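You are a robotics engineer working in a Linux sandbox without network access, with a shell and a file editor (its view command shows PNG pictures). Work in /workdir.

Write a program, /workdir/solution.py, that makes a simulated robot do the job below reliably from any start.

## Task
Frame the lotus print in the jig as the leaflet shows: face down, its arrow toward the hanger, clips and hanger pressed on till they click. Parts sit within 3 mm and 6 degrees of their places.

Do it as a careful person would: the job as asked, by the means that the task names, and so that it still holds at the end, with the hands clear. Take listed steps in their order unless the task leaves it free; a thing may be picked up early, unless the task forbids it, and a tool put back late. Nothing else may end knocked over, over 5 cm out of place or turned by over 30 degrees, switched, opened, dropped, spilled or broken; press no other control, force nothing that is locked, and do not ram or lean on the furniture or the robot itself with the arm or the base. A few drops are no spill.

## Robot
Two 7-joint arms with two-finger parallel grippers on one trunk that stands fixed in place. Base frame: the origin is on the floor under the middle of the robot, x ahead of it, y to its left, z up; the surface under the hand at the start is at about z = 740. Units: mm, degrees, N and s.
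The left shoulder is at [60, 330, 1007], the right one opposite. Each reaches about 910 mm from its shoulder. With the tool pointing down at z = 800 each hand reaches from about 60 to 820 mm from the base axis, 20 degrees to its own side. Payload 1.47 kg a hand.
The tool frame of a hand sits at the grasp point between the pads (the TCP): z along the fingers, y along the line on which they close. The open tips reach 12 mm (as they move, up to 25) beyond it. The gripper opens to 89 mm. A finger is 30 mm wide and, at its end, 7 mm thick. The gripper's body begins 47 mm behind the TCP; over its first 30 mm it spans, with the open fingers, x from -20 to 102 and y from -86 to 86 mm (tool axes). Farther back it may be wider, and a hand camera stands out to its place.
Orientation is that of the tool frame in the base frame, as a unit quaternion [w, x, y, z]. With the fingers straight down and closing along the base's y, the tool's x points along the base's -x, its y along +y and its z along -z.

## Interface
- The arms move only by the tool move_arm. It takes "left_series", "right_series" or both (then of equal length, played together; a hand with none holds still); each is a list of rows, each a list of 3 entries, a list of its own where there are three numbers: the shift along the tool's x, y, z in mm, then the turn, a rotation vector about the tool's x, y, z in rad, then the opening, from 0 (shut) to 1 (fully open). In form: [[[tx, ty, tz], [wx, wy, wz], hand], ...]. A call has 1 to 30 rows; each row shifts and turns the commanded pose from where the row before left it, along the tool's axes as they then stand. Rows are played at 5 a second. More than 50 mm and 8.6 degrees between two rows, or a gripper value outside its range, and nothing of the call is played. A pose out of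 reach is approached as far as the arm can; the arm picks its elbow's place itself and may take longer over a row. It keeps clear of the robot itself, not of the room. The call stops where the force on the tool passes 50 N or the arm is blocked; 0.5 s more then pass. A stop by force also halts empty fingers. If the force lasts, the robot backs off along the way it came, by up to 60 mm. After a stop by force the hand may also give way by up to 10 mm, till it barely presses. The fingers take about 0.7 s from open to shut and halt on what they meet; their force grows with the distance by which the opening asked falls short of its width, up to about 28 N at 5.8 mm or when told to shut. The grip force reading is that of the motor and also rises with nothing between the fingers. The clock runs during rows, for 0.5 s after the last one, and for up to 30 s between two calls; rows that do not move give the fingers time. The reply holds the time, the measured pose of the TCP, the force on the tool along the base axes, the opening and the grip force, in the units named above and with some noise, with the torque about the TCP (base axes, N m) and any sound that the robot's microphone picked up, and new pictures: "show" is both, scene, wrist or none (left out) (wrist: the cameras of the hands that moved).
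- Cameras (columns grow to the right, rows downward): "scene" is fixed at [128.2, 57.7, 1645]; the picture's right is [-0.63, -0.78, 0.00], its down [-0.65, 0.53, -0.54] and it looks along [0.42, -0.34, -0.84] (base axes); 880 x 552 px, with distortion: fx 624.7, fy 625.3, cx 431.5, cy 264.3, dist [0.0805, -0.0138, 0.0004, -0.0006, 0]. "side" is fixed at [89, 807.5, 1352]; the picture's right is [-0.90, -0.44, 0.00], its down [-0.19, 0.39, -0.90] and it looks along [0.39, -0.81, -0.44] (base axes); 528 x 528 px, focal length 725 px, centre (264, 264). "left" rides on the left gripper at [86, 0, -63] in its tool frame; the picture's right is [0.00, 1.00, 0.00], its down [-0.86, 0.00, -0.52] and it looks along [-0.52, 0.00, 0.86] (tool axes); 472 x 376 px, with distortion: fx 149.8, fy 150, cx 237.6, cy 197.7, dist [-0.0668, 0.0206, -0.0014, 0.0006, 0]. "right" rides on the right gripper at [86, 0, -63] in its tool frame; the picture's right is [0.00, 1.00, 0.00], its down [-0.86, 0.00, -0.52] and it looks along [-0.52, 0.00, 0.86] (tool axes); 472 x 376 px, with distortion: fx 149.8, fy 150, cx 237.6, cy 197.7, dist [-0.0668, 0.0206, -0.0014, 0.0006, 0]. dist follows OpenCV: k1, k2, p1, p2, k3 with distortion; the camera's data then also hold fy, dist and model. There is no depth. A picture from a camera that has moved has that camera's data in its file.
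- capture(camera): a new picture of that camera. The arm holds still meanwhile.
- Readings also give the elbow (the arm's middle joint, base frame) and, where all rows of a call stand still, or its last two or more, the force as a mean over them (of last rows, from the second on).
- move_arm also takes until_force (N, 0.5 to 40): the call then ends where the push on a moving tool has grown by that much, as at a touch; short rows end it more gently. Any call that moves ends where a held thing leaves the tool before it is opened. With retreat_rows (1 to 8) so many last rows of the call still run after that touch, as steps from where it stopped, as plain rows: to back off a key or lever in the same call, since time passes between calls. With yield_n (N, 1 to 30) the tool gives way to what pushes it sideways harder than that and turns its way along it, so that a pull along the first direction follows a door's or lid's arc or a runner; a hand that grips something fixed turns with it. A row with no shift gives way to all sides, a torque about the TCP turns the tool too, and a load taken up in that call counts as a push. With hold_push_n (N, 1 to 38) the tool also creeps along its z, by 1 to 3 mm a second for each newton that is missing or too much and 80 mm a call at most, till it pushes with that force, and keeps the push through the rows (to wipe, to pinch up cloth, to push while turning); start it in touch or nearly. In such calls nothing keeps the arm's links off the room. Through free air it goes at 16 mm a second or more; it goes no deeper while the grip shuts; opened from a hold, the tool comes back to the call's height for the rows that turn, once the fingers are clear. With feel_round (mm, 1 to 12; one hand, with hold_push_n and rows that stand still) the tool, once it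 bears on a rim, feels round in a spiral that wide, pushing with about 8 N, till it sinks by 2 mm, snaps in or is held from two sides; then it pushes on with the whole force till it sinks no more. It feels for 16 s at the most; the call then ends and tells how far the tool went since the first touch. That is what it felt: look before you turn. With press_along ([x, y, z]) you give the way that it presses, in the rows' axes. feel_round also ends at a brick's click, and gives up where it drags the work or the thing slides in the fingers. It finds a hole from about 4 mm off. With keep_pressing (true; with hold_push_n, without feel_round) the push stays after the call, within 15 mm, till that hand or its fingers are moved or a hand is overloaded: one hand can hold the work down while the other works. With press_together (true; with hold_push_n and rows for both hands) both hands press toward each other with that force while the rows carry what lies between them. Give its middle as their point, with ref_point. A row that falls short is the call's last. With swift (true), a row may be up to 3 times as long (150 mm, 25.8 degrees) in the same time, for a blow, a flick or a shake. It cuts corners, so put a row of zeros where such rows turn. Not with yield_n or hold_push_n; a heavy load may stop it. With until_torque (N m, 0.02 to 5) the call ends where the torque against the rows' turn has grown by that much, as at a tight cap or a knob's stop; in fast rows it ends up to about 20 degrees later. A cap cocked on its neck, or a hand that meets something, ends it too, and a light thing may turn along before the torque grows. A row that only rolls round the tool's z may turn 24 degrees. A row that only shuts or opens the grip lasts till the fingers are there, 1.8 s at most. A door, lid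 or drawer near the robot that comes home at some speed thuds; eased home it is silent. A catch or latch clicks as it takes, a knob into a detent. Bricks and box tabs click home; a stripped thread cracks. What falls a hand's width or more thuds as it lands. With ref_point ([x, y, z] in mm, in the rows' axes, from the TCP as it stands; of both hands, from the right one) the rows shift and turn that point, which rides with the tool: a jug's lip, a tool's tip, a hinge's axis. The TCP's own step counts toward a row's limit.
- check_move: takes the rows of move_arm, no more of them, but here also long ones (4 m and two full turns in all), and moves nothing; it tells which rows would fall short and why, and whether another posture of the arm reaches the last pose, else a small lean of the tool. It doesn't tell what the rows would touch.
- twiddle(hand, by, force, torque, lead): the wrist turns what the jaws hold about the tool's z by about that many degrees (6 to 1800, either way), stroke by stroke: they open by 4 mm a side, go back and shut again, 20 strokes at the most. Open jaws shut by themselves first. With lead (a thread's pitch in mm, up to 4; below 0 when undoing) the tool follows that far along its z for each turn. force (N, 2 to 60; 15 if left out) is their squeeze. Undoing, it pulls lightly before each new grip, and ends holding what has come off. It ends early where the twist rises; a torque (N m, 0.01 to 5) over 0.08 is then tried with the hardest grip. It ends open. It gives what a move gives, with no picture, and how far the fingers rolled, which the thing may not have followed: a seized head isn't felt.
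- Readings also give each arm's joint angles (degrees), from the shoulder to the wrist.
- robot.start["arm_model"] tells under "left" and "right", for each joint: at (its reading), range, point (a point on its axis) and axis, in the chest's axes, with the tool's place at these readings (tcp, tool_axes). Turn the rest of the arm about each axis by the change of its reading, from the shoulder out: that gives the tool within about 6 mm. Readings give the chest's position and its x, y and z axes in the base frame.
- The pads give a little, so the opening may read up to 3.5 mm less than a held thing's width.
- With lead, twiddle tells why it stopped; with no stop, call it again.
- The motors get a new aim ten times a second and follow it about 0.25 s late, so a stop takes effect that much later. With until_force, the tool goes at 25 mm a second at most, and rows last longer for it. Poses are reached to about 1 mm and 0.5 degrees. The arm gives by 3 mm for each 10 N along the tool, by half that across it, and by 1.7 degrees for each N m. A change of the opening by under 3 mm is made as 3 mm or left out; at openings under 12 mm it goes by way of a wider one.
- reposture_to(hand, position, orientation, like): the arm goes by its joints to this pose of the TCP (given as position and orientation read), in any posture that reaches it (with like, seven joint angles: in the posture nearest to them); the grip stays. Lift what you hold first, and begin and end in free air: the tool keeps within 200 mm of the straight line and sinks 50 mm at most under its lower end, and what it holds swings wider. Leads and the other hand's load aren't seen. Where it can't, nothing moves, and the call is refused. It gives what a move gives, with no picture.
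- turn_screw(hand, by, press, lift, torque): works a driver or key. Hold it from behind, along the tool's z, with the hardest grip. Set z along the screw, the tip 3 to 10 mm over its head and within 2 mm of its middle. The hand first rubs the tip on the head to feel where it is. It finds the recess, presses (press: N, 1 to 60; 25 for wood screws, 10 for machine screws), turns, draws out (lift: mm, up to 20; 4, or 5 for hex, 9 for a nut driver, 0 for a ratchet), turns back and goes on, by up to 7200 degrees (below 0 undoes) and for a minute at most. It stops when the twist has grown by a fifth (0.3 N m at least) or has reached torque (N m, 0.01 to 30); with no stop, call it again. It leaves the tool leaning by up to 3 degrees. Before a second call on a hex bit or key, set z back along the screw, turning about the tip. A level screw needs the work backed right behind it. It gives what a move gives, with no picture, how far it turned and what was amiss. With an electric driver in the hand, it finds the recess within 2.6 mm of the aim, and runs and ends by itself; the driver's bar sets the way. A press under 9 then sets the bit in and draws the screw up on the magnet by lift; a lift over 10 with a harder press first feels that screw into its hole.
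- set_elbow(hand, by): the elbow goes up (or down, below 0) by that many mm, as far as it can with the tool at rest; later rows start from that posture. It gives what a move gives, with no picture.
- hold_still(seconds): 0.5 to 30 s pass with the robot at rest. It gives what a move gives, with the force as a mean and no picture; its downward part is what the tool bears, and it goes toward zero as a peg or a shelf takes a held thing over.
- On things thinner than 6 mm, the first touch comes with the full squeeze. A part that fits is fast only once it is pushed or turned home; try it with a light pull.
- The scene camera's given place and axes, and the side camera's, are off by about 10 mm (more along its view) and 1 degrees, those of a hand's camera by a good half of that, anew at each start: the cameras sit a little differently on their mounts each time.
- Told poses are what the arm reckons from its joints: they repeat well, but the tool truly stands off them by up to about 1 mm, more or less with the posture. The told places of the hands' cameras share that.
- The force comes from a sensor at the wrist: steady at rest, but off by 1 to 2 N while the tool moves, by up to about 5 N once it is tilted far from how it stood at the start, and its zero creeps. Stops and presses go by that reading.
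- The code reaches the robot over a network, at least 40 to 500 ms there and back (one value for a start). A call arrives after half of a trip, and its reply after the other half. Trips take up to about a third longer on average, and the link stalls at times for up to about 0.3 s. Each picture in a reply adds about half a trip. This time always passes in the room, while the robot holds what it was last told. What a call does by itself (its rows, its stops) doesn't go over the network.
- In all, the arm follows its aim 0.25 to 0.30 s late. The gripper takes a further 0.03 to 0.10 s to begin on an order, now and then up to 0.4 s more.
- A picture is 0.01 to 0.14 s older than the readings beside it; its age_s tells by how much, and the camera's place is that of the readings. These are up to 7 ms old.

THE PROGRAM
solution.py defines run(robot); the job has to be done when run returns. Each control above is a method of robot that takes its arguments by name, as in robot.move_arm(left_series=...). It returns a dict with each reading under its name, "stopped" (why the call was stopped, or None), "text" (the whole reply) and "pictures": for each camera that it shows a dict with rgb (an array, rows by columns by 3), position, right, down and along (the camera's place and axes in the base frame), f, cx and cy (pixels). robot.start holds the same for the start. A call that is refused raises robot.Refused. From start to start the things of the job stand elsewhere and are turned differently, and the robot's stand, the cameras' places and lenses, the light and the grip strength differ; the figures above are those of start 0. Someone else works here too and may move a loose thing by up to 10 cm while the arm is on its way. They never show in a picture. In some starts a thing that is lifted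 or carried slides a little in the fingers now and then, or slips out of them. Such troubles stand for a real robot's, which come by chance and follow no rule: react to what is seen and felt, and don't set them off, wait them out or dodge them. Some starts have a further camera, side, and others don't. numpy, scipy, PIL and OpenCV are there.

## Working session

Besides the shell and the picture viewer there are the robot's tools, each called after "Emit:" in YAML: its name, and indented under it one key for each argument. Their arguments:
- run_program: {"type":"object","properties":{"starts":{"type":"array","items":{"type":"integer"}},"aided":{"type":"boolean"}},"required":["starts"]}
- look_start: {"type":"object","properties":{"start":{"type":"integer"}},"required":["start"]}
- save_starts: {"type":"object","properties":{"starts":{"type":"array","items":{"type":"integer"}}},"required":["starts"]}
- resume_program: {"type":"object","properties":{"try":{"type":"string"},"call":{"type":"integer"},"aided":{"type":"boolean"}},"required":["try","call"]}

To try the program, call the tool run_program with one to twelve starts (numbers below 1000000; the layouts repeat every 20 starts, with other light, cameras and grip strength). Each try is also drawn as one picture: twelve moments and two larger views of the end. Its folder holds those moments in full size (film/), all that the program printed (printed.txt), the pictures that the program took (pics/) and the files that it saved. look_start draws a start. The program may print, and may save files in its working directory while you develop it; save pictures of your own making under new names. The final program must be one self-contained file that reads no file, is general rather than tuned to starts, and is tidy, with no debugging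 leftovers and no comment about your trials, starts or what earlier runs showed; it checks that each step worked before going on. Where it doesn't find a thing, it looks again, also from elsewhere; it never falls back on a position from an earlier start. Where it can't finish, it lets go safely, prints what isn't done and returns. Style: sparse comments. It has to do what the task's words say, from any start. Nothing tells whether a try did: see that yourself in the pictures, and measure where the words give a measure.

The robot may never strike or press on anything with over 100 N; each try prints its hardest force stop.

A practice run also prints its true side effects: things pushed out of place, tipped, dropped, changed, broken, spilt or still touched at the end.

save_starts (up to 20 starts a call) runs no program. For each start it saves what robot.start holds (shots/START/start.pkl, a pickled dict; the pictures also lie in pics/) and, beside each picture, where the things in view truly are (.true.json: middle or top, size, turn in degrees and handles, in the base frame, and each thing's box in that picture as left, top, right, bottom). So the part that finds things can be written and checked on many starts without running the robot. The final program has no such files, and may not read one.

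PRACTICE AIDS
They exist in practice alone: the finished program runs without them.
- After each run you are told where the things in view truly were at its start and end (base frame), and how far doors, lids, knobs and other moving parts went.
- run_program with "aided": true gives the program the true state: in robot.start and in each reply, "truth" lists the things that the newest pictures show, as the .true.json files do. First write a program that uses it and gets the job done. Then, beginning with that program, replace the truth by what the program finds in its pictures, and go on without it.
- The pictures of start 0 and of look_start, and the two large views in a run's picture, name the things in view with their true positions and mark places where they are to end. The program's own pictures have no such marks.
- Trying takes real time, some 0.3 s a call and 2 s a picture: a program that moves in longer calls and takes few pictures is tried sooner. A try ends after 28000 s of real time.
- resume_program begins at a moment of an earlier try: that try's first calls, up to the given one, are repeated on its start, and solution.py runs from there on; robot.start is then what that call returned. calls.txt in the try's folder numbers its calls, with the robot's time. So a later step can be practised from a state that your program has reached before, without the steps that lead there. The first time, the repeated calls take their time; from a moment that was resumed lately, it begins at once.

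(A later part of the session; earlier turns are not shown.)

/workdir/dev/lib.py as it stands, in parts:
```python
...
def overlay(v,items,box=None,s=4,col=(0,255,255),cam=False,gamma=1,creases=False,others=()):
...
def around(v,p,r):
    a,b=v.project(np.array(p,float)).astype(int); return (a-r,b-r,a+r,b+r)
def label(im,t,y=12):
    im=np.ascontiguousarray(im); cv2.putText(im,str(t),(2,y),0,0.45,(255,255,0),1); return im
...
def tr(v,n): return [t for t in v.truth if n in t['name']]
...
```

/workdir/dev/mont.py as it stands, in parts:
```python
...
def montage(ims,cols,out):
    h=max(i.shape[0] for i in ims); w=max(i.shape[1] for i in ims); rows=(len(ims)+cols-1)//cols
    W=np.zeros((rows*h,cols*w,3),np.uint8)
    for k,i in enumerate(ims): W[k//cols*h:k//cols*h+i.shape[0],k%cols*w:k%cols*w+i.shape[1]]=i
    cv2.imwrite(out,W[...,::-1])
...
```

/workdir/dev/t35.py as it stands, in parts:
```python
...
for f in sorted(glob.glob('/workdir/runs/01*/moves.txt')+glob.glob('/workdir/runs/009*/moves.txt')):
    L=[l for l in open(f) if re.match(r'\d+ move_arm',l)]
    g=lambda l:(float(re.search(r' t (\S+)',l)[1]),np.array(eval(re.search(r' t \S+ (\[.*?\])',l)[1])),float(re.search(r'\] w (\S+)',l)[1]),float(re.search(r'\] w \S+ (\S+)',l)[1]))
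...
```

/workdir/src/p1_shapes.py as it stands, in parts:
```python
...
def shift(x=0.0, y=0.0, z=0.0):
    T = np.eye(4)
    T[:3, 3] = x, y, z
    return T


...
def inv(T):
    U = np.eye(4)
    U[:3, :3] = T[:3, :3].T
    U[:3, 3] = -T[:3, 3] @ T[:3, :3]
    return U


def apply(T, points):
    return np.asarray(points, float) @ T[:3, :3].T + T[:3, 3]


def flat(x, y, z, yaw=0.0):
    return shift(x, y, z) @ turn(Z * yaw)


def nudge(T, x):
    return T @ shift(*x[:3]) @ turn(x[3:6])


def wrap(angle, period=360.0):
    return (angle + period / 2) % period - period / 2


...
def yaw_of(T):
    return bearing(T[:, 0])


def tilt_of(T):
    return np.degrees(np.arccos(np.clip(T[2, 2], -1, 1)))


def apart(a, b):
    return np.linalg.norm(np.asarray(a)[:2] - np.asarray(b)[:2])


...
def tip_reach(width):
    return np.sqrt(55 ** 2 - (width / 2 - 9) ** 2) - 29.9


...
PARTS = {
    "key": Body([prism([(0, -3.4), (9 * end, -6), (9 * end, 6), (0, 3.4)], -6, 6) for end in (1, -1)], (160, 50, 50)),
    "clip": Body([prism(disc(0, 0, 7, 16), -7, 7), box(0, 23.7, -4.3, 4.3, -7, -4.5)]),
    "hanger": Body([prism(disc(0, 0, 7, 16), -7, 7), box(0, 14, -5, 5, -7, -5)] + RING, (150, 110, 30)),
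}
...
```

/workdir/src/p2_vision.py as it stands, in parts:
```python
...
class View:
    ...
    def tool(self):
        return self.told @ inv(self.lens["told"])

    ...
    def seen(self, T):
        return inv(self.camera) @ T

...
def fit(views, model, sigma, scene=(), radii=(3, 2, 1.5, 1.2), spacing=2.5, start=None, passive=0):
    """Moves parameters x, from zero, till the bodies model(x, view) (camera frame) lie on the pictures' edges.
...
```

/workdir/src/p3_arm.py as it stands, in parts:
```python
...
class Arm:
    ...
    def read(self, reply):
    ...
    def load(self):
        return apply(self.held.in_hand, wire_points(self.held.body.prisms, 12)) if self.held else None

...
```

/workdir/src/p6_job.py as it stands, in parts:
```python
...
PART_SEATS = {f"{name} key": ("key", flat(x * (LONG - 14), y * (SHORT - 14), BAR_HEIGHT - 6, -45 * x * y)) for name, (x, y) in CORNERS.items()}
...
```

```bash
cd /workdir && for s in 4 24 10; do echo == $s; grep "start clip\|start hanger\|pushed\|pressed .*\(clip\|hanger\)\|seated .*\(clip\|hanger\)\|seat clip\|in hand clip\|in hand hanger\|seat hanger" runs/012_start$s/log.txt | sed 's/  */ /g' | awk '/ start /{ printf "%s ", $0; n++; next } {print ""; print}' | sed 's/\[c[0-9]* p[0-9]*\] start [a-z]* \(\[[^]]*\]\) \[[^]]*\] \[[^]]*\]/\1/g' | grep -v '^$' | cut -c1-420; done
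```

```text
== 4
[c303 p79] in hand clip [-1.87 -0.52 1.24 0.35 1.54 -1.24] [0.79] [53.]
[c303 p79] seat clip [-0.36 -2.23 -0. ] -0.02 0.8 15.0
[-0.54 -0.38 3.58] [-0.03 -0.73 3.68] [ 0.07 -0.33 3.48] [ 0.43 -0.91 3.77] [ 0.72 -0.21 3.57] [-0.24 0.21 3.59] [-0.93 -0.34 3.47] [-0.83 -0.94 3.57] [ 0.18 -1.93 3.37] [ 1.02 -0.96 3.59] [ 1.38 -1.17 3.47] [ 1.08 -0.37 3.57] [1.09 1.24 3.79] [-0.44 0.87 3.57] [-1.14 1.56 3.37] [-1.59 -0.08 3.49] [-0.84 -0.59 3.78] [-0.93 -1.49 3.48] 
[c341 p80] in hand clip [-0.69 -0.08 0.85 0.36 -1.6 -1.1 ] [0.83] [54.]
[c341 p80] seat clip [-0.86 -0.65 -0. ] -0.0 0.57 14.0
[ 0.27 -0.13 2.88] [ 0.05 -0.23 2.68] [-0.92 -0.66 2.68] [ 0.47 -0.53 2.88] [-0.03 -0.03 2.68] [-0.36 -0.9 2.57] [-0.73 0.36 2.78] [-1.22 -0.94 2.58] [ 0.68 -2.54 2.38] 
[c360 p80] pushed near right clip [ 1.16 -4.58 -2.64] [-4.3 -1.3 14.4] False
[c365 p81] pressed near right clip -0.69 -1.29 [-10.2 -1.9 31.9] False
[c367 p82] seated near right clip [-0.67 -1.51 0.14] [-0.15 0.03 1.6 ] 0.4 87.0
[c380 p91] in hand clip [-2.14 -0.05 0.13 0.02 1.41 0.4 ] [0.73] [33.]
[c380 p91] seat clip [-1.43 -0.43 -0. ] 0.0 0.77 13.0
[-0.16 -0.97 3.11] [ 0.48 -0.4 3.03] [0.25 1.92 3.42] [-0.05 0.3 3.32] [ 0.11 -0.47 3.13] [0.14 0.03 3.11] [0.54 0.13 3.11] [0.41 0.1 3.03] [0.22 1.47 3.13] [-1.32 1. 3.22] [-0.59 0.6 3.13] [-1.69 0.1 3.43] [-0.76 -0.87 3.31] [ 0.14 -1.37 3.31] [ 1.18 -0.21 3.03] [ 1.48 -0. -0.18] 
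[c413 p91] pushed near left clip [ 1.28 0.43 -1.9 ] [-3. -3. 14.] False
[c418 p92] pressed near left clip -0.89 -1.69 [-10.8 -6.7 31.8] False
[c420 p93] seated near left clip [-0.49 0.76 -0.24] [-0.09 0.05 -1.28] 0.64 86.0
[c438 p103] in hand clip [-2.57 -0.68 0.7 0.04 -2.63 0.86] [0.72] [54.]
[c438 p103] seat clip [-0.6 -0.94 -0. ] 0.01 0.87 15.0
[0.11 0.35 3.17] [ 0.32 -0.53 2.98] [-0.17 -0.49 2.99] [ 0.86 -0.36 3.07] [0.26 0.54 2.97] [0.16 0.54 2.87] [-0.8 -0.26 3.09] [-1.16 -0.78 2.98] [ 0.14 -1.68 3.08] [ 0.54 -1.08 3.08] [ 1.44 -0.58 3.18] [1.07 0.82 2.98] [1.04 0.82 2.88] [-0.06 1.22 3.08] [-1.07 0.8 2.96] [-1.36 0.97 2.78] [-1.61 -1.13 2.98] [-0.72 -0.66 3.07] 
[c476 p104] in hand clip [-0.81 0.02 0.52 -0.01 1.54 0.18] [0.81] [52.]
[c476 p104] seat clip [-0.22 0.38 0. ] -0.02 0.79 14.0
[ 0.33 -0.48 2.38] 
[c479 p104] pushed far right clip [ 1.15 -3.73 0.86] [-2.1 0.8 13.7] False
[c484 p105] pressed far right clip -1.18 -2.37 [-14. -2.7 31.1] False
[c486 p106] seated far right clip [-1.25 0.71 -0.05] [ 0.08 -0.02 -2.5 ] 0.4 87.0
[c581 p147] in hand clip [-1.81 0.15 0.71 -0.18 -5.44 -1.89] [0.88] [34.]
[c581 p147] seat clip [ 1.7 -1.07 -0. ] -0.0 0.69 13.0
[0.43 0.17 2.68] [0.03 0.07 2.58] [-0.17 1.07 2.58] [-0.77 0.97 2.58] [-0.77 0.07 2.68] [-0.47 -0.13 2.48] 
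[c594 p147] pushed far left clip [-0.56 0.12 2.28] [-5.3 -1.8 12.7] False
[c599 p148] pressed far left clip 3.08 3.29 [-5.1 -3.8 32. ] False
[c601 p149] seated far left clip [ 1.04 -0.58 -0.33] [-0.14 -0.06 -0.78] 0.49 89.0
[c619 p159] in hand hanger [-1.85 -0.62 1.3 0.48 2.09 1.13] [0.73] [110.]
[c619 p159] seat hanger [-0.52 1.97 0. ] -0.0 0.6 5.0
[ 0.74 -0.13 3.1 ] [ 0.36 -0.11 3.1 ] [ 0.96 -0.11 3.2 ] [0.16 0.49 3.1 ] [-0.24 0.69 3.2 ] [-0.44 0.29 3.1 ] [ 0.06 -0.41 2.9 ] [ 0.26 -0.31 3.1 ] [1.76 0.09 3.2 ] [1.46 1.09 3.1 ] [0.13 2.03 2.3 ] 
[c642 p159] pushed hanger [ 0.24 1.98 -2.7 ] [-7.1 -1.2 11.9] False
[c647 p160] pressed hanger -0.98 -1.38 [-17. -4. 31.5] False
[c649 p161] seated hanger [ 0.74 -0.04 0.11] [ 0.54 -0.13 5.56] 0.81 159.0
== 24
[c265 p79] in hand clip [-0.73 -0.24 0.64 0.35 -1.54 -1.32] [0.84] [45.]
[c265 p79] seat clip [-1.47 0.26 0. ] 0.0 0.92 13.0
[-0.23 -0.74 4.48] [ 0.67 -0.23 4.38] [ 0.16 -0.69 4.38] [ 0.17 -0.74 4.38] [0.57 0.47 4.38] [0.37 0.27 4.28] [-1.03 0.67 4.18] [-0.13 -0.64 4.38] [-0.43 -1.74 4.08] [ 1.25 -0.74 4.18] [ 1.47 -0.43 4.38] [ 1.57 -0.03 4.38] [0.77 0.97 4.18] [-0.23 1.16 3.98] [-0.73 0.96 3.78] [-1.93 -0.14 4.38] [-1.47 -1.19 4.28] [-1.17 -1.07 4.28] 
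[c303 p80] in hand clip [-0.16 0.05 0.42 0.21 -1.56 -0.44] [0.86] [44.]
[c303 p80] seat clip [-0.45 -0.6 -0. ] 0.0 0.5 14.0
[0.78 0.03 3.89] [-0.22 0.23 3.79] [-0.74 -0.97 3.99] [ 1.14 -1.1 3.99] [0.64 0.1 3.99] [-0.41 0.61 3.89] [-0.16 0.2 3.99] [-1.31 -0.19 3.89] [-0.06 -1.5 3.99] [ 1.19 -1.59 3.89] [ 1.25 -0.65 4.09] [ 0.7 -0.03 3.79] [1.04 0.5 3.89] [-0.16 1.1 3.89] [-1. 1.47 3.49] [-1.6 0.17 3.79] [-1.46 -0.4 3.89] [-0.36 -1.1 3.99] 
[c352 p84] in hand clip [-1.03 -0.11 0.37 0.35 -5. -0.61] [0.97] [39.]
[c352 p84] seat clip [-1.26 1.05 0. ] 0.01 1.0 12.0
[0.26 0.49 3.93] [ 0.01 -0.46 4.13] [-0.29 -1.66 4.13] [ 1.05 -0.16 4.03] [0.46 0.59 3.83] [0.36 0.19 3.93] [-1.09 -0.21 3.83] [-0.44 -0.11 4.03] [ 0.06 -1.46 4.13] [ 0.71 -1.56 4.13] [ 0.96 -1.01 4.03] [1.26 0.49 3.93] [0.15 0.74 3.93] [0.26 1.64 3.63] [-0.74 0.74 3.83] [-1.24 0.34 4.03] [-1.19 -0.56 4.13] [-0.84 -1.46 4.03] 
[c390 p85] in hand clip [-0.21 -0.25 -0.02 -0.18 -0.18 0.44] [0.89] [37.]
[c390 p85] seat clip [-0.5 1.62 0. ] 0.0 0.93 14.0
[0.42 0.27 3.83] [-0.13 0.26 3.73] [ 0.02 -0.93 4.23] [0.47 0.21 3.83] [0.37 0.11 4.03] [ 0.41 -0.18 4.03] [-0.43 0.51 3.73] [-0.68 -0.03 4.03] [ 0.01 -1.24 4.03] [ 0.71 -1.38 4.03] [ 1.12 -0.29 3.83] [1.52 0.16 3.93] [0.52 0.76 3.83] [0.12 0.82 3.83] [-0.79 1.22 3.63] [-1.58 0.37 3.73] [-1.58 0.12 4.13] [-1.08 -1.09 3.83] 
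[c439 p89] in hand clip [-0.65 -0.31 0.58 0.22 -6.77 -1.2 ] [0.91] [33.]
[c439 p89] seat clip [-1.51 -1.35 -0. ] 0.01 0.62 13.0
[-0.52 -0.87 5.28] [0.08 0.43 5.28] [-0.06 -1.13 5.6 ] [ 0.88 -0.37 5.08] [0.49 0.23 5.08] [-0.39 0.9 5.28] [-0.34 0.64 5.2 ] [-0.32 -1.07 5.28] [ 0. -2.03 5.49] [ 1.01 -0.63 5.19] [ 1.17 -0.85 5.39] [1.74 0.41 5.07] [0.81 1.27 4.99] [-0.12 1.05 5.19] [-0.96 0.01 5.07] [-1.09 0.37 5.19] [-1.23 -0.55 5.09] [-0.79 -0.93 5.29] 
[c477 p90] in hand clip [-0.47 -0.18 -0.07 -0.27 1.42 0.26] [0.84] [32.]
[c477 p90] seat clip [0.4 1.34 0. ] 0.0 0.57 14.0
[ 0.23 -0.35 4.7 ] [ 0.43 -0.35 4.5 ] [ 0.41 -0.36 4.69] [ 0.55 -0.87 4.49] [0.14 0.85 4.5 ] [0.34 0.35 4.3 ] [-0.67 0.45 4.4 ] [-1.16 -1.22 0.9 ] 
[c494 p90] pushed near right clip [-1.01 -1.76 -0.7 ] [-3.3 -2.4 13. ] False
[c499 p91] pressed near right clip -0.71 -1.31 [-12.5 -2.3 31.4] False
[c501 p92] seated near right clip [ 0.3 -0.65 -0.25] [ 0.01 0.1 -1.68] 0.7 74.0
[c508 p96] in hand clip [-1.17 -0.01 0.49 -0.15 -5.14 0.35] [0.94] [34.]
[c508 p96] seat clip [-1.53 1.49 -0. ] 0.0 0.75 12.0
[-0.11 0.4 4.54] [0.02 0.36 4.33] [0.29 0.67 4.54] [-1.07 1.01 4.33] [-0.96 -0.3 4.54] [-0.19 -0.24 4.43] [-0.09 -0.34 4.53] [0.61 0.85 4.53] [0.31 1.86 4.43] [-1.19 1.26 4.43] [-1.19 1.46 4.43] [-1.69 -0.14 4.34] [-0.8 -1.09 4.24] [ 0.1 -1.3 4.24] [ 0.1 -1.1 4.34] [ 1.8 -0.2 4.44] [1.2 0.1 4.34] [1. 1.4 4.34] 
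[c546 p97] in hand clip [-0.2 -0.05 0.43 0.08 -2.44 -0.68] [0.91] [32.]
[c546 p97] seat clip [-1.46 2.14 -0. ] -0.0 0.92 12.0
[0.3 0.11 4.31] [0.07 0.62 4.12] [-0.58 0.45 4.23] [-0.5 0.17 3.91] [-0.63 -0.38 4.32] [ 0.03 -1.02 4.22] [ 0.4 -0.94 4.01] [0.47 0.35 4.13] [0.03 1.38 4.12] [-1.19 1.32 4. ] [-1.18 0.55 4.03] [-1.82 -0.77 4.12] [-0.57 -1.07 3.91] [-0.16 -1.06 3.82] [ 1.08 -0.98 3.81] [ 1.23 -0.95 4.12] [1.58 0.07 3.82] [0.43 1.67 3.82] 
[c595 p101] in hand clip [-0.33 -0.14 0.63 0.18 3. 0.29] [0.78] [50.]
[c595 p101] seat clip [ 1.97 -0.72 -0. ] -0.01 0.67 12.0
[ 0.57 -0.19 4.29] [-0.53 0.2 4.39] [ 0.07 -0.1 4.49] [-0.32 0.71 4.29] [-0.62 -0.42 4.47] [-0.2 -0.49 4.29] [ 0.67 -0.1 4.19] [0.77 1.2 4.29] [-0.12 1.41 4.39] [-0.92 0.78 4.47] [-1.73 0.7 3.29] [-1.5 0.31 1.09] 
[c620 p101] pushed near left clip [-2.02 0.62 -0.5 ] [-3.3 -1.6 12.7] False
[c625 p102] pressed near left clip -0.86 -1.36 [-12.7 -6.2 31.3] False
[c627 p103] seated near left clip [ 0.5 0.51 -0.03] [-0.11 -0.1 1.47] 0.68 76.0
[c634 p107] in hand clip [-0.4 -0.04 0.52 -0.08 -3.92 0.19] [0.96] [26.]
[c634 p107] seat clip [-0.68 -1.48 -0. ] 0.0 0.75 12.0
[ 0.06 -0.73 2.64] [-0.48 -0.19 2.63] [ 0.26 -0.83 2.84] [ 0.37 -0.41 2.93] [0.51 0.05 2.94] [-0.45 0.42 2.75] [-0.24 0.15 2.74] [-0.54 -0.85 3.04] [ 0.25 -1.45 3.14] [ 1.25 -1.56 2.94] [ 1.29 -1. 2.95] [1.26 0.04 2.74] [1.05 1.22 2.65] [-0.3 0.91 2.74] [-1.3 0.92 2.74] [-1.34 0.25 2.84] [-1.45 -0.47 2.85] [-0.64 -1.35 2.94] 
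[c672 p108] in hand clip [ 0. -0.03 0.2 0.07 -1.91 0.08] [1.] [24.]
[c672 p108] seat clip [1.14 1.51 0. ] 0.0 0.93 14.0
[-0.15 -0.49 1.96] 
[c675 p108] pushed far right clip [-0.32 -0.82 1.67] [-7.9 -1.7 13.8] False
[c680 p109] pressed far right clip 0.26 -1.44 [-14.5 -2.3 31.2] False
[c682 p110] seated far right clip [ 0.48 0.28 -0.16] [0.06 0.07 1.02] 0.7 73.0
[c699 p117] in hand clip [-0.73 -0.06 0.42 0.07 -4.22 -0.12] [0.94] [34.]
[c699 p117] seat clip [-1.96 -1.09 -0. ] 0.0 0.58 12.0
[0.38 0.61 4.2 ] [-0.22 0.81 4.2 ] [0.18 0.71 4.3 ] [-0.05 1. 3.98] [-1.33 0.41 4.1 ] [0.35 0.2 4.08] [ 0.58 -0.39 4.3 ] [1.35 1.07 3.88] [-0.26 1.27 4.19] [-1.26 1.87 4.19] [-1.12 0.26 3.99] [-0.61 -0.16 4.09] [-1.01 -0.75 4.09] [ 0.09 -1.36 4.19] [ 0.16 -1.25 4.1 ] [ 1.03 -0.42 4.2 ] [2.3 0.94 3.99] [0.6 1.24 4.09] 
[c737 p118] in hand clip [-0.16 -0.13 0.26 -0.09 -1.13 0.26] [0.91] [35.]
[c737 p118] seat clip [1.24 0.15 0. ] -0.01 0.75 12.0
[-0.17 0.89 3.64] [0.04 0.39 3.64] [-0.47 0.49 3.44] [-0.56 0.91 3.64] [-0.82 0.08 3.64] [-0.6 -0.24 3.63] [ 0.08 -0.16 3.64] [1.48 0.64 3.74] [-0.62 1.55 3.54] [-0.62 1.15 3.54] [-2.14 0.79 3.62] [-1.33 -0.85 3.94] [-1.22 -0.65 3.84] [-0.13 -0.85 4.04] [-0.03 -1.05 3.84] [ 1.38 -0.06 3.64] [1.36 1.08 3.62] [0.18 0.84 3.64] 
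[c786 p122] in hand clip [-0.24 -0.3 0.62 0.1 -4.54 0.39] [0.91] [23.]
[c786 p122] seat clip [-2.84 0.73 -0. ] 0.0 0.75 12.0
[ 0.26 -0.31 4.9 ] [0.25 0.13 4.9 ] [0.01 0.48 4.79] [-1.28 1.17 4.99] [-0.19 -0.43 4.89] [-0.32 -1.16 4.8 ] [ 0.71 -0.24 4.79] [0.42 0.06 4.89] [-0.35 1.59 4.61] [-0.98 1.57 4.89] [-0.81 0.73 4.8 ] [-1.54 -0.19 5. ] [-0.69 -1.23 4.99] [ 0.14 -1.45 4.8 ] [ 1.25 -0.66 4.8 ] [ 1.25 -0.86 4.8 ] [1. 1.17 4.8 ] [1.27 1.18 4.7 ] 
[c824 p123] in hand clip [ 0.35 0.35 0.13 -0.31 0.45 0.34] [0.87] [23.]
[c824 p123] seat clip [-1.48 1.6 -0. ] 0.0 0.92 12.0
[-0.08 0.17 4.2 ] [0.71 0.46 3.99] [-0.52 1.08 4.39] [-0.65 0.32 4.69] [ 0.08 -0.03 3.79] [ 0.07 -0.13 3.99] [ 0.5 -0.33 0.89] 
[c839 p123] pushed far left clip [ 0.09 -0.07 0.19] [-5.1 -2.9 13.7] False
[c844 p124] pressed far left clip 0.22 -1.38 [-14.8 -8.2 31.9] False
[c846 p125] seated far left clip [-1.26 0.57 0.19] [ 0.03 -0.08 -1.02] 0.87 76.0
[c853 p129] in hand hanger [-0.81 -0.15 1.25 -0.03 -1.47 -0.65] [0.83] [96.]
[c853 p129] seat hanger [ 1.49 1.42 -0. ] 0.0 0.83 6.0
[0.44 0.18 0.84] 
[c856 p129] pushed hanger [0.94 0.58 0.34] [-7.7 -2.8 14.6] False
[c861 p130] pressed hanger 0.47 -1.13 [-16.8 -5.5 31.8] False
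[c863 p131] seated hanger [ 0.81 0.28 -0.06] [0.37 0.12 0.81] 0.86 138.0
== 10
[c279 p88] in hand clip [-0.42 -0.38 0.79 0.18 -6.97 -0.03] [0.85] [26.]
[c279 p88] seat clip [-1.73 0.21 -0. ] -0.01 0.85 13.0
[ 0.59 -0.21 4.39] [ 0.64 -0.19 4.4 ] [ 0.15 -1.16 4.27] [ 0.59 -0.51 4.3 ] [0.71 0.41 4.18] [0.1 1.29 4.3 ] [-0.99 0.96 4.27] [-0.46 -0.83 4.4 ] [ 0.31 -1.72 4.39] [ 0.55 -1.51 4.48] [1.04 0.11 4.2 ] [2.14 0.46 3.6 ] [0.61 1.56 4.17] [0.36 2.34 4.07] [-0.18 1.02 4.31] [-1.6 0.13 4.5 ] [-1.62 -0.48 4.58] [-0.78 -0.5 4.49] 
[c317 p89] in hand clip [ 0.22 0.34 0.52 -0.13 -5.82 0.03] [0.96] [26.]
[c317 p89] seat clip [-1.3 -0.01 -0. ] 0.01 0.77 13.0
[-0.03 0.06 3.98] [ 0.11 -0.06 3.79] [-0.1 -1.49 4.04] [0.62 0.04 3.88] [ 0.16 -0.27 3.83] [-0.03 0.96 3.68] [-0.69 -0.13 3.83] [-0.32 -0.64 3.88] [-0.44 -1.22 3.83] [ 0.48 -1.74 3.98] [ 1.92 -0.38 3.41] [0.92 0.32 3.51] [1.12 1.52 3.3 ] [0.02 0.82 3.61] [-0.88 0.32 3.81] [-0.58 0.32 3.81] [-1.48 -0.48 4.11] [-1.38 -0.68 3.81] 
[c366 p93] in hand clip [-0.84 0.04 0.76 0.1 -8.74 -0.06] [1.] [27.]
[c366 p93] seat clip [-1.8 -0.49 -0. ] -0.01 0.85 13.0
[0.17 0.13 3.37] [-0.09 0.48 3.2 ] [ 0.47 -0.57 3.27] [ 1.2 -0.22 3.1 ] [1.32 0.5 3.07] [ 0.06 -0.03 3.28] [-0.24 0.67 3.08] [-1.14 0.32 3.08] [ 0.23 -1.57 3.48] [ 1.33 -1.27 3.28] [ 0.83 -0.37 3.08] [1.84 0.83 2.98] [0.03 1.13 2.78] [0.93 1.63 3.08] [-1.58 1.38 3.29] [-0.66 0.24 3.08] [-1.51 -1.15 3.58] [-0.87 -0.66 3.18] 
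[c404 p94] in hand clip [ 0.21 -0. 0.28 -0.01 -3.96 -0.48] [0.96] [26.]
[c404 p94] seat clip [-1.05 -0.41 -0. ] 0.02 0.79 14.0
[ 0.19 -0.68 3.09] [-0.03 0.17 3.11] [-0.13 -0.63 3.31] [ 0.64 -0.92 3.2 ] [0.17 0.47 3.11] [0.27 0.17 2.91] [-0.6 0.25 3.2 ] [-0.41 -0.08 3.2 ] [-0.41 -1.58 3.3 ] [ 0.72 -0.43 2.88] [1.94 0.13 3. ] [ 1.2 -0.1 2.7] [0.84 1.13 2.9 ] [-0.16 0.83 2.9 ] [-0.46 1.63 2.9 ] [-1.26 0.23 3.1 ] [-1.71 -0.48 3.2 ] [-0.46 -1.07 3.21] 
[c453 p98] in hand clip [-0.96 -0.33 0.67 0.19 -2.6 0.36] [0.93] [27.]
[c453 p98] seat clip [-1.83 -0.57 -0. ] -0.0 0.92 13.0
[-0.44 -0.54 2.93] [0.21 0.05 3.12] [ 0.21 -1.12 3.02] [ 0.8 -0.33 3.12] [ 0.82 -0.32 3.12] [0.22 0.29 3.22] [-1.1 0.47 3.12] [ 0.27 -0.59 3.12] [-0.33 -1.79 3.22] [ 1.07 -0.99 2.82] [ 1.16 -0.37 3.22] [ 1.37 -0.29 3.12] [2.04 0.93 2.22] 
[c480 p98] pushed near right clip [ 2.14 -0.08 -1.98] [-2.6 -0.4 13. ] False
[c485 p99] pressed near right clip -1.11 -1.91 [-10.8 -2. 31. ] False
[c487 p100] seated near right clip [-1.21 -1.03 -0.01] [0.17 0. 1.97] 0.82 80.0
[c495 p104] in hand clip [-2.15 -0.02 0.41 0.07 -5.93 -0.07] [0.96] [26.]
[c495 p104] seat clip [ 0.32 -1.05 -0. ] 0.01 0.75 12.0
[-0.45 -0.75 2.59] [ 0.16 -0.51 2.29] 
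[c500 p104] pushed near left clip [-0.14 -0.11 2.19] [-3.8 -2.7 13.4] False
[c505 p105] pressed near left clip 3.69 1.1 [-1.1 8.7 29.4] False
[c507 p106] seated near left clip [-0.85 -1.02 0.04] [-0.01 0.03 -0.13] 0.64 80.0
[c514 p110] in hand clip [-1.88 -0.26 0.69 0.08 3.02 0.17] [0.84] [49.]
[c514 p110] seat clip [-0.66 1.49 0. ] 0.01 0.86 14.0
[ 0.05 -0.47 1.76] 
[c517 p110] pushed far right clip [ 0.44 -2.77 -1.56] [-1.9 -1. 9.9] False
[c522 p111] pressed far right clip 0.06 -1.84 [-15. -3.5 31.7] False
[c524 p112] seated far right clip [-0.78 1.64 -0.01] [-0.02 0.16 0.62] 0.64 80.0
```

```bash
cd /workdir && ls runs | tr '\n' ' '; echo; grep -l feel_round runs/*/moves.txt; grep -h -A1 feel_round runs/*/moves.txt | sed "s/move_arm //; s/  */ /g; s/ J \[.*\] E \[[^]]*\]//; s/'press_along': \[[^]]*\]//" | cut -c1-600 | head -20; python3 - <<'E'
import pickle,glob
v=pickle.load(open('/workdir/runs/012_start24/views/131.pkl','rb'))
for t in v[3] if isinstance(v[3],list) else v[3].items(): print(t)
E
```

```text
002_start1 003_start1 004_start1 005_start2 006_start0 006_start8 007_start10 007_start11 007_start12 007_start13 007_start15 007_start16 007_start3 007_start4 007_start5 007_start6 007_start7 007_start9 008_start0 008_start4 008_start7 009_start0 009_start3 009_start4 009_start5 009_start6 009_start7 010_start0 010_start4 010_start6 010_start7 011_start4 012_start10 012_start24 012_start30 012_start4 012_start44 012_start50 
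runs/010_start7/moves.txt
352 4 {'hold_push_n': 12, , 'feel_round': 3} t 832.2 [473.2, -267.0, 800.7] w 13.9 28.0 F [0.3, 1.0, 7.3] M [0.13, 0.0, 0.01] {'the right tool went since the first touch': [4.7, -2.7, -3.2]} 43.8s
 TEXT ['time_s: 832.2', 'the right tool went since the first touch: [4.7, -2.7, -3.2]']
--
385 4 {'hold_push_n': 12, , 'feel_round': 3} t 914.7 [554.0, -265.8, 803.9] w 13.9 27.6 F [-0.9, -2.1, 8.2] M [0.11, 0.07, 0.01] {'the right tool went since the first touch': [-0.5, -0.7, -1.6]} 60.7s
 TEXT ['time_s: 914.7', 'the right tool went since the first touch: [-0.5, -0.7, -1.6]']
--
389 4 {'hold_push_n': 12, , 'feel_round': 3} t 936.6 [553.3, -263.2, 803.9] w 13.9 28.2 F [-0.3, -5.5, 9.4] M [-0.02, 0.04, -0.01] {'the right tool went since the first touch': [-0.1, 1.0, -0.7]} 55.8s
 TEXT ['time_s: 936.6', 'the right tool went since the first touch: [-0.1, 1.0, -0.7]']
--
393 4 {'hold_push_n': 12, , 'feel_round': 3} t 958.6 [551.2, -263.6, 803.7] w 13.9 27.9 F [-1.6, -6.2, 10.0] M [-0.06, 0.03, -0.01] {'the right tool went since the first touch': [-1.6, 0.4, -0.2]} 49.0s
 TEXT ['time_s: 958.6', 'the right tool went since the first touch: [-1.6, 0.4, -0.2]']
--
397 4 {'hold_push_n': 12, , 'feel_round': 3} t 980.6 [550.0, -264.4, 803.6] w 13.9 28.0 F [-0.3, -2.5, 9.2] M [0.06, 0.04, -0.01] {'the right tool went since the first touch': [-2.0, -2.2, -0.3]} 57.7s
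 TEXT ['time_s: 980.6', 'the right tool went since the first touch: [-2.0, -2.2, -0.3]']
--
412 4 {'hold_push_n': 12, , 'feel_round': 3} t 1029.5 [555.2, -263.4, 806.3] w 13.9 28.1 F [-1.2, 1.9, 7.8] M [0.17, 0.17, 0.02] {'the right tool went since the first touch': [2.5, 1.1, -0.5]} 46.8s
 TEXT ['time_s: 1029.5', 'the right tool went since the first touch: [2.5, 1.1, -0.5]']
--
416 4 {'hold_push_n': 12, , 'feel_round': 3} t 1051.4 [551.5, -263.6, 806.0] w 13.9 27.7 F [-2.6, -0.8, 9.0] M [0.12, 0.14, 0.04] {'the right tool went since the first touch': [1.4, 1.4, -0.2]} 50.6s
 TEXT ['time_s: 1051.4', 'the right tool went since the first touch: [1.4, 1.4, -0.2]']
{'name': 'green framing jig', 'centre': [509.0, -189.0, 750.0], 'size': [223.0, 274.0, 20.0], 'yaw': -90.0, 'tilt': 0, 'foot_top_z': [740.0, 760.0]}
{'name': 'long frame bar', 'centre': [511.0, -113.0, 762.0], 'size': [236.0, 34.0, 21.0], 'yaw': -180.0, 'tilt': 0, 'foot_top_z': [752.0, 773.0]}
{'name': 'pinned short frame bar', 'centre': [611.0, -189.0, 762.0], 'size': [185.0, 34.0, 21.0], 'yaw': 90.0, 'tilt': 0, 'foot_top_z': [752.0, 773.0]}
{'name': 'long frame bar', 'centre': [511.0, -265.0, 762.0], 'size': [236.0, 34.0, 21.0], 'yaw': 0.0, 'tilt': 0, 'foot_top_z': [752.0, 773.0]}
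{'name': 'plain short frame bar', 'centre': [408.0, -189.0, 760.0], 'size': [185.0, 34.0, 16.0], 'yaw': -90.0, 'tilt': 0, 'foot_top_z': [752.0, 768.0]}
{'name': 'clear pane', 'centre': [510.0, -191.0, 757.0], 'size': [127.0, 178.0, 3.0], 'yaw': -90.0, 'tilt': 0, 'foot_top_z': [756.0, 759.0]}
{'name': 'cream window mount', 'centre': [508.0, -191.0, 760.0], 'size': [127.0, 178.0, 2.0], 'yaw': -90.0, 'tilt': 0, 'foot_top_z': [759.0, 761.0]}
{'name': 'lotus print', 'centre': [509.0, -190.0, 762.0], 'size': [127.0, 178.0, 2.0], 'yaw': -90.0, 'tilt': 0, 'foot_top_z': [761.0, 763.0]}
{'name': 'brown backing board', 'centre': [510.0, -190.0, 765.0], 'size': [127.0, 178.0, 4.0], 'yaw': -90.0, 'tilt': 0, 'foot_top_z': [763.0, 767.0]}
{'name': 'red dovetail key', 'centre': [614.0, -110.0, 762.0], 'size': [18.0, 12.0, 12.0], 'yaw': -48.0, 'tilt': 0, 'foot_top_z': [756.0, 768.0]}
{'name': 'red dovetail key', 'centre': [406.0, -268.0, 762.0], 'size': [18.0, 12.0, 12.0], 'yaw': -43.0, 'tilt': 0, 'foot_top_z': [756.0, 768.0]}
{'name': 'red dovetail key', 'centre': [615.0, -268.0, 762.0], 'size': [18.0, 12.0, 12.0], 'yaw': 49.0, 'tilt': 0, 'foot_top_z': [756.0, 768.0]}
{'name': 'red dovetail key', 'centre': [406.0, -110.0, 762.0], 'size': [18.0, 12.0, 12.0], 'yaw': 42.0, 'tilt': 0, 'foot_top_z': [756.0, 768.0]}
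{'name': 'black frame clip', 'centre': [466.0, -256.0, 775.0], 'size': [14.0, 31.0, 14.0], 'yaw': -1.0, 'tilt': 0, 'foot_top_z': [768.0, 782.0]}
{'name': 'black frame clip', 'centre': [555.0, -122.0, 775.0], 'size': [14.0, 31.0, 14.0], 'yaw': 179.0, 'tilt': 0, 'foot_top_z': [768.0, 782.0]}
{'name': 'black frame clip', 'centre': [466.0, -122.0, 775.0], 'size': [14.0, 31.0, 14.0], 'yaw': -180.0, 'tilt': 0, 'foot_top_z': [768.0, 782.0]}
```

```bash
cd /workdir && cat dev/lib.py; grep -h "CKPT" runs/012_start{4,24,44,10}/log.txt | awk '{printf "%s ", $0} END{print ""}' | sed 's/\[c[0-9]* p[0-9]*\] CKPT//g'
```

```text
import glob,pickle,sys,time,json,os
for _f in sorted(glob.glob('/workdir/src/p*.py')): exec(compile(open(_f).read(),_f,'exec'))
from mont import montage,crop
np.set_printoptions(suppress=True,linewidth=170,precision=2)
def overlay(v,items,box=None,s=4,col=(0,255,255),cam=False,gamma=1,creases=False,others=()):
    items=items if cam else [(b,v.seen(T)) for b,T in items]
    oth=[(b,v.seen(T)) for b,T in others]
    pts=[v.outline(b,T,items[:i]+items[i+1:]+oth,1.2,creases)[1] for i,(b,T) in enumerate(items)]
    pts=np.concatenate(pts) if pts else np.zeros((0,2))
    x0,y0,x1,y1=box if box is not None else (0,0,472,376)
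    x0=min(max(x0,0),460);y0=min(max(y0,0),366); x1=max(x1,x0+5); y1=max(y1,y0+5)
    im=cv2.resize((255*(v.image.clip(0,255)/255.)**gamma).astype(np.uint8)[y0:y1,x0:x1],None,fx=s,fy=s,interpolation=cv2.INTER_CUBIC)
    for a,b in (pts-[x0,y0]+0.5)*s-0.5:
        if 0<=b<im.shape[0]-1 and 0<=a<im.shape[1]-1: im[int(round(b)),int(round(a))]=col
    return np.ascontiguousarray(im[::-1,::-1])
def around(v,p,r):
    a,b=v.project(np.array(p,float)).astype(int); return (a-r,b-r,a+r,b+r)
def label(im,t,y=12):
    im=np.ascontiguousarray(im); cv2.putText(im,str(t),(2,y),0,0.45,(255,255,0),1); return im
def load(run,lens=None,tags=None):
    lens0=lens; lens=lens or newlens(); out=[]
    for f in sorted(glob.glob(glob.glob('/workdir/runs/'+run)[0]+'/views/*.pkl')):
        p,w,tag,truth,*more=pickle.load(open(f,'rb'))
        if tags and not tag.startswith(tuple(tags)): continue
        v=View(p,more[0] if more else None,w,lens)
        if not more: v.reading=v.told@inv(shift(-1.9,0,3.7)@MOUNT if run.endswith('t13') else MOUNT)
        v.state=more[1] if len(more)>1 else None
        if v.state: v.lens=v.state['lens'] if lens0 is None else lens; tag=tag+'/'.join(v.state['stack'][-5:-1])
        v.tag=tag; v.truth=truth; v.n=int(os.path.basename(f)[:3]); out.append(v)
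    return out
def up(v,s=1): return label(crop(v.rgb,(0,0,472,376),s),'%d %s'%(v.n,v.tag))
def P(T): return '(%.1f %.1f %.1f y%.1f t%.1f)'%(*T[:3,3],yaw_of(T),tilt_of(T))
def log(*a): print(*[round(float(v),2) if isinstance(v,(float,np.floating)) else v for v in a])
def tr(v,n): return [t for t in v.truth if n in t['name']]
cv2.setNumThreads(1)
def newlens(): return {'told':MOUNT.copy(),'mount':MOUNT,'gain':np.ones(3,np.float32)}
def scatter(sets,xr,yr,n=420,step=(0.2,0.2)):
    im=np.full((n,n,3),255,np.uint8); px=lambda x:int((x-xr[0])/(xr[1]-xr[0])*n); py=lambda y:int(n-(y-yr[0])/(yr[1]-yr[0])*n)
    for x in np.arange(xr[0],xr[1],step[0]): cv2.line(im,(px(x),0),(px(x),n),(220,)*3); cv2.putText(im,'%.3g'%round(x,3),(px(x),n-3),0,0.35,(0,0,0))
    for y in np.arange(yr[0],yr[1],step[1]): cv2.line(im,(0,py(y)),(n,py(y)),(220,)*3); cv2.putText(im,'%.3g'%round(y,3),(0,py(y)),0,0.35,(0,0,0))
    for Q,col in sets:
        for x,y in Q:
            if 0<=px(x)<n and 0<=py(y)<n: im[py(y),px(x)]=col
    return im
 right bar 20  left bar 29  near bar 39  far bar 48  near right key 60  near left key 77  far right key 128  far left key 145  pane 189  mount 214  print 239  backing 264  near right clip 289  near left clip 367  far right clip 420  far left clip 486  hanger 601  right bar 21  left bar 30  near bar 40  far bar 49  near right key 61  near left key 78  far right key 96  far left key 133  pane 151  mount 176  print 201  backing 226  near right clip 251  near left clip 501  far right clip 627  far left clip 682  hanger 846  right bar 21  left bar 30  near bar 40  far bar 49  near right key 59  near left key 90  far right key 127  far left key 138  pane 166  mount 191  print 216  backing 241  near right clip 266  near left clip 322  far right clip 365  far left clip 410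  hanger 427  right bar 21  left bar 32  near bar 41  far bar 50  near right key 66  near left key 82  far right key 98  far left key 126  pane 153  mount 178  print 203  backing 228  near right clip 253  near left clip 487  far right clip 507  far left clip 524 
```

```bash
cd /workdir/dev && cat > t40.py <<'E'
exec(open('lib.py').read())
vs={v.n:v for v in load('012_start4')}
ims=[]
for n in (82,93,106,149,161):
    v=vs[n]; print(n,[(t['centre'],t['yaw'],t['tilt'],t['foot_top_z']) for t in tr(v,'clip')],[(t['centre'],t['yaw']) for t in tr(v,'long')])
v=vs[max(vs)]
for n,name in ((82,'near right clip'),(93,'near left clip'),(106,'far right clip'),(149,'far left clip')):
    v=vs[n]; T=v.state['jig']@PART_SEATS[name][1]
    ims.append(label(overlay(v,[(PARTS['clip'],T)],around(v,T[:3,3],36),5,gamma=0.6),name))
montage(ims,'/workdir/v/a.png',4) if False else cv2.imwrite('/workdir/v/a.png',np.hstack(ims)[...,::-1])
E
python3 t40.py; cat mont.py | head -20
```

```text
82 [([354.0, -418.0, 755.0], -156.0, 0, [748.0, 762.0]), ([576.0, -408.0, 755.0], 84.0, 0, [748.0, 762.0]), ([476.0, -255.0, 775.0], -1.0, 0, [768.0, 782.0])] [([509.0, -113.0, 762.0], -180.0), ([510.0, -266.0, 762.0], 0.0)]
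93 [([465.0, -122.0, 775.0], 177.0, 0, [768.0, 782.0]), ([576.0, -408.0, 755.0], 84.0, 0, [748.0, 762.0]), ([476.0, -255.0, 775.0], -1.0, 0, [768.0, 782.0])] [([510.0, -113.0, 762.0], -180.0), ([510.0, -266.0, 762.0], 0.0)]
106 [([465.0, -122.0, 775.0], 177.0, 0, [768.0, 782.0]), ([577.0, -406.0, 755.0], 82.0, 0, [748.0, 762.0]), ([476.0, -255.0, 775.0], -1.0, 0, [768.0, 782.0])] [([510.0, -113.0, 762.0], -180.0), ([510.0, -266.0, 762.0], 0.0)]
149 [([465.0, -122.0, 775.0], 177.0, 0, [768.0, 782.0]), ([548.0, -124.0, 777.0], 178.0, 29, [766.0, 788.0]), ([476.0, -255.0, 775.0], -1.0, 0, [768.0, 782.0])] [([510.0, -113.0, 762.0], -180.0), ([510.0, -265.0, 762.0], 0.0)]
161 [([465.0, -122.0, 775.0], 177.0, 0, [768.0, 782.0]), ([548.0, -125.0, 777.0], 175.0, 31, [766.0, 788.0]), ([477.0, -255.0, 775.0], 0.0, 0, [768.0, 782.0])] [([511.0, -113.0, 762.0], -180.0), ([511.0, -265.0, 762.0], 0.0)]
import sys,pickle,numpy as np,cv2
def montage(ims,cols,out):
    h=max(i.shape[0] for i in ims); w=max(i.shape[1] for i in ims); rows=(len(ims)+cols-1)//cols
    W=np.zeros((rows*h,cols*w,3),np.uint8)
    for k,i in enumerate(ims): W[k//cols*h:k//cols*h+i.shape[0],k%cols*w:k%cols*w+i.shape[1]]=i
    cv2.imwrite(out,W[...,::-1])
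def crop(rgb,box,s,flip=True):
    x0,y0,x1,y1=box; a=rgb[y0:y1,x0:x1]
    a=cv2.resize(a,None,fx=s,fy=s,interpolation=cv2.INTER_CUBIC)
    return np.ascontiguousarray(a[::-1,::-1]) if flip else a
def ortho(c,x0,x1,y0,y1,z,s,grid=10):
    xs=np.arange(x1,x0,-1/s); ys=np.arange(y1,y0,-1/s)
    P=np.stack(np.broadcast_arrays(xs[:,None],ys[None],np.array(z,float)),-1); uv=c.project(P).astype(np.float32)
    im=cv2.remap(c.rgb,uv[...,0],uv[...,1],cv2.INTER_CUBIC)
    if grid:
        for x in np.arange(np.ceil(x0/grid)*grid,x1,grid):
            for y in np.arange(np.ceil(y0/grid)*grid,y1,grid):
                cv2.circle(im,(int(round((y1-y)*s)),int(round((x1-x)*s))),1,(255,255,0),-1)
            cv2.putText(im,'%d'%x,(0,int((x1-x)*s)+4),0,0.35,(255,0,255),1)
        for y in np.arange(np.ceil(y0/grid/2)*grid*2,y1,grid*2): cv2.putText(im,'%d'%y,(int((y1-y)*s)-12,10),0,0.35,(255,0,255),1)Traceback (most recent call last):
  File "/workdir/dev/t40.py", line 10, in <module>
    montage(ims,'/workdir/v/a.png',4) if False else cv2.imwrite('/workdir/v/a.png',np.hstack(ims)[...,::-1])
                                                                                   ~~~~~~~~~^^^^^
    return _nx.concatenate(arrs, 1, dtype=dtype, casting=casting)
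           ~~~~~~~~~~~~~~~^^^^^^^^^^^^^^^^^^^^^^^^^^^^^^^^^^^^^^^
ValueError: all the input array dimensions except for the concatenation axis must match exactly, but along dimension 0, the array at index 0 has size 360 and the array at index 3 has size 180
```

View /workdir/v/a.png

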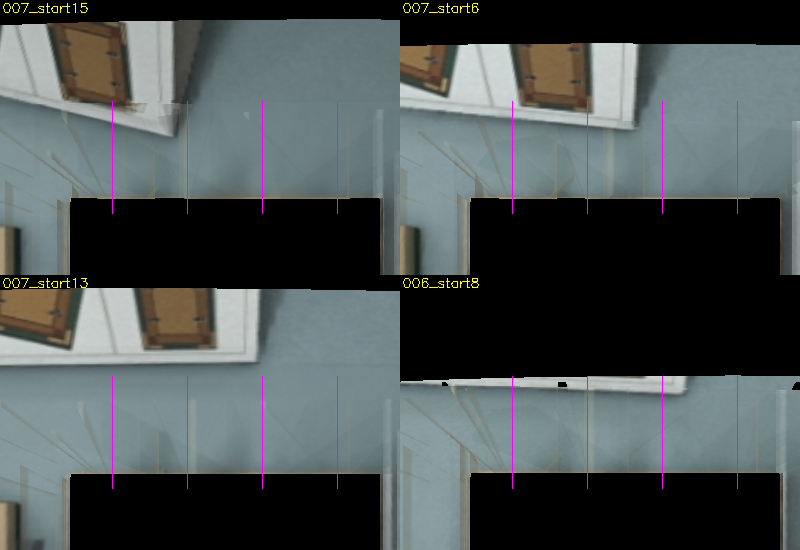

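```bash
cd /workdir/dev && cat > t40.py <<'E'
exec(open('lib.py').read())
ims=[]
for run in ('012_start4','012_start24','012_start44','012_start10'):
  print(run)
  for v in load(run):
    s=v.state
    if s and s['held'] and s['held'][0]=='clip' and 'hover' in v.tag:
        k,T,ih=s['held']; T=v.tool@ih
        pads_=shift(z=tip_reach(14)-5)
        f=lambda x: nudge(pads_,x)@inv(pads_)@ih
        x,share,tried=fit([v],lambda x,view:[(PARTS['clip'],view.seen(view.tool@f(x)))],[2, 0.5, 0.7, 1, 4, 2],spacing=1.5)
        U=v.tool@f(x); c=apply(U,(8.35,0,0))
        cl=[t for t in tr(v,'clip') if np.linalg.norm(np.array(t['centre'])-c)<15]
        bars=[t for t in tr(v,'long') if abs(t['centre'][1]-c[1])<40]
        if cl:
            t=cl[0]; b=bars[0] if bars else None
            seat=min((s['jig']@S for kk,S in PART_SEATS.values() if kk=='clip'),key=lambda S:apart(S[:3,3],c))
            pin=None
            if b:
                B=flat(*b['centre'],b['yaw']); pin=min((apply(B,(e,1,0)) for e in (45,-45)),key=lambda p:apart(p,c))
            print(v.n,'est-true',(c-t['centre']).round(1),'yaw',round(wrap(yaw_of(U)-90-t['yaw']),1),'tilt',round(tilt_of(U),1),t['tilt'],t['foot_top_z'],'seat-pin',None if pin is None else (seat[:2,3]-pin[:2]).round(1),'ih',ih[:3,3].round(1),round(yaw_of(ih)))
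        if len(ims)<12 and v.n%2: ims.append(label(overlay(v,[(PARTS['clip'],U)],around(v,U[:3,3],40),4,gamma=0.6),'%s %d'%(run,v.n)))
montage(ims,4,'/workdir/v/a.png')
E
python3 t40.py
```

```text
012_start4
78 est-true [-1.4 -0.3 -0.4] yaw 0.3 tilt 1.9 0 [803.0, 817.0] seat-pin [-0.   0.8] ih [ 0.3  0.  23.1] -75
79 est-true [-2.9 -0.5 -1.1] yaw 1.4 tilt 1.6 2 [802.0, 817.0] seat-pin [0.7 1.4] ih [-1.5 -0.5 24.4] -76
90 est-true [ 0.7 -1.9 -0.5] yaw 2.7 tilt 1.4 2 [803.0, 817.0] seat-pin [ 0.3 -1.1] ih [-0.2  0.  23.8] -180
146 est-true [ 2.1 -1.3 -0.9] yaw 0.5 tilt 5.6 1 [804.0, 818.0] seat-pin [ 0.7 -1. ] ih [ 0.5  0.  23.5] -120
012_start24
78 est-true [-1.3  0.  -1.3] yaw 2.2 tilt 1.4 1 [801.0, 816.0] seat-pin [-0.   1.4] ih [-0.1  0.  23.4] -60
79 est-true [-1.9 -0.1 -1. ] yaw 2.4 tilt 1.5 3 [803.0, 818.0] seat-pin [0.2 1.1] ih [-0.9 -0.3 24. ] -61
83 est-true [-1.3  0.6 -1. ] yaw 1.4 tilt 5.3 1 [803.0, 817.0] seat-pin [0.2 1.1] ih [-0.3 -0.  24.1] -90
84 est-true [-1.6  0.9 -1.8] yaw 0.6 tilt 0.4 4 [803.0, 818.0] seat-pin [1.7 1.7] ih [-1.7 -0.1 24.4] -91
88 est-true [-1.1  0.9  0.1] yaw 1.3 tilt 6.3 3 [801.0, 817.0] seat-pin [1.  1.6] ih [ 0.6  0.  23.4] -105
89 est-true [-0.4  0.4  0.1] yaw 0.8 tilt 1.2 6 [802.0, 818.0] seat-pin [0.6 1.4] ih [-0.4 -0.3 24. ] -106
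95 est-true [-1.4  0.  -0.2] yaw -1.1 tilt 5.2 1 [802.0, 816.0] seat-pin [-0.7 -0.7] ih [ 0.3  0.  23.9] 105
96 est-true [-1.1 -0.2 -1.2] yaw -0.2 tilt 2.3 4 [803.0, 818.0] seat-pin [ 1.8 -0.8] ih [-1.2 -0.  24.4] 105
100 est-true [-0.5  0.6  0.7] yaw 0.2 tilt 3.2 0 [802.0, 816.0] seat-pin [ 1.7 -0.8] ih [-0.2 -0.  23.5] -15
116 est-true [ 1.5  0.4 -1. ] yaw 0.8 tilt 4.5 1 [803.0, 818.0] seat-pin [-0.6 -0.4] ih [ 0.6 -0.  23.8] -105
117 est-true [ 1.9 -0.1 -0.6] yaw 1.0 tilt 1.3 4 [804.0, 819.0] seat-pin [-3.6 -0.3] ih [-0.4 -0.1 24.3] -105
121 est-true [0.1 0.3 0.6] yaw 0.4 tilt 4.5 0 [802.0, 816.0] seat-pin [-2.9 -0.5] ih [-0.   0.  23.7] -150
122 est-true [0.2 0.1 0.7] yaw 0.9 tilt 0.9 4 [801.0, 817.0] seat-pin [-1.1 -0.9] ih [-0.6 -0.3 24.3] -150
012_start44
102 est-true [ 0.5 -1.3 -1.7] yaw -0.5 tilt 0.5 1 [804.0, 818.0] seat-pin [0.5 0.7] ih [ 0.1 -0.  23.4] 15
108 est-true [-1.6  0.9 -0.8] yaw -1.2 tilt 6.5 0 [803.0, 817.0] seat-pin [-0.7  0.2] ih [-0.2  0.  24.4] 105
120 est-true [-2.5  0.7 -1.7] yaw -0.6 tilt 7.3 1 [802.0, 816.0] seat-pin [-1.  -0.7] ih [ 4.3  0.  24.4] 90
012_start10
87 est-true [-1.2  0.4  0.5] yaw 3.5 tilt 7.0 1 [802.0, 817.0] seat-pin [0.5 1.5] ih [ 0.4  0.  23.8] -135
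88 est-true [-1.8  0.3  0.6] yaw 3.0 tilt 5.7 7 [801.0, 818.0] seat-pin [0.4 0.6] ih [-0.5 -0.4 24.6] -135
92 est-true [-2.   0.8  0.9] yaw 2.0 tilt 8.6 0 [802.0, 816.0] seat-pin [-1.   1.4] ih [ 0.6  0.  24.1] -135
93 est-true [-1.4  0.1 -0.1] yaw 3.2 tilt 4.1 6 [801.0, 819.0] seat-pin [-0.7  0.5] ih [-0.8  0.  24.9] -135
97 est-true [-1.1  0.8  0.3] yaw 1.0 tilt 2.6 1 [803.0, 818.0] seat-pin [-0.9  0.5] ih [ 0.1 -0.  23.7] -150
109 est-true [-1.7 -1.2 -0.5] yaw -0.1 tilt 3.2 0 [803.0, 817.0] seat-pin [-1.6 -0. ] ih [-0.2  0.  23.9] -75
```

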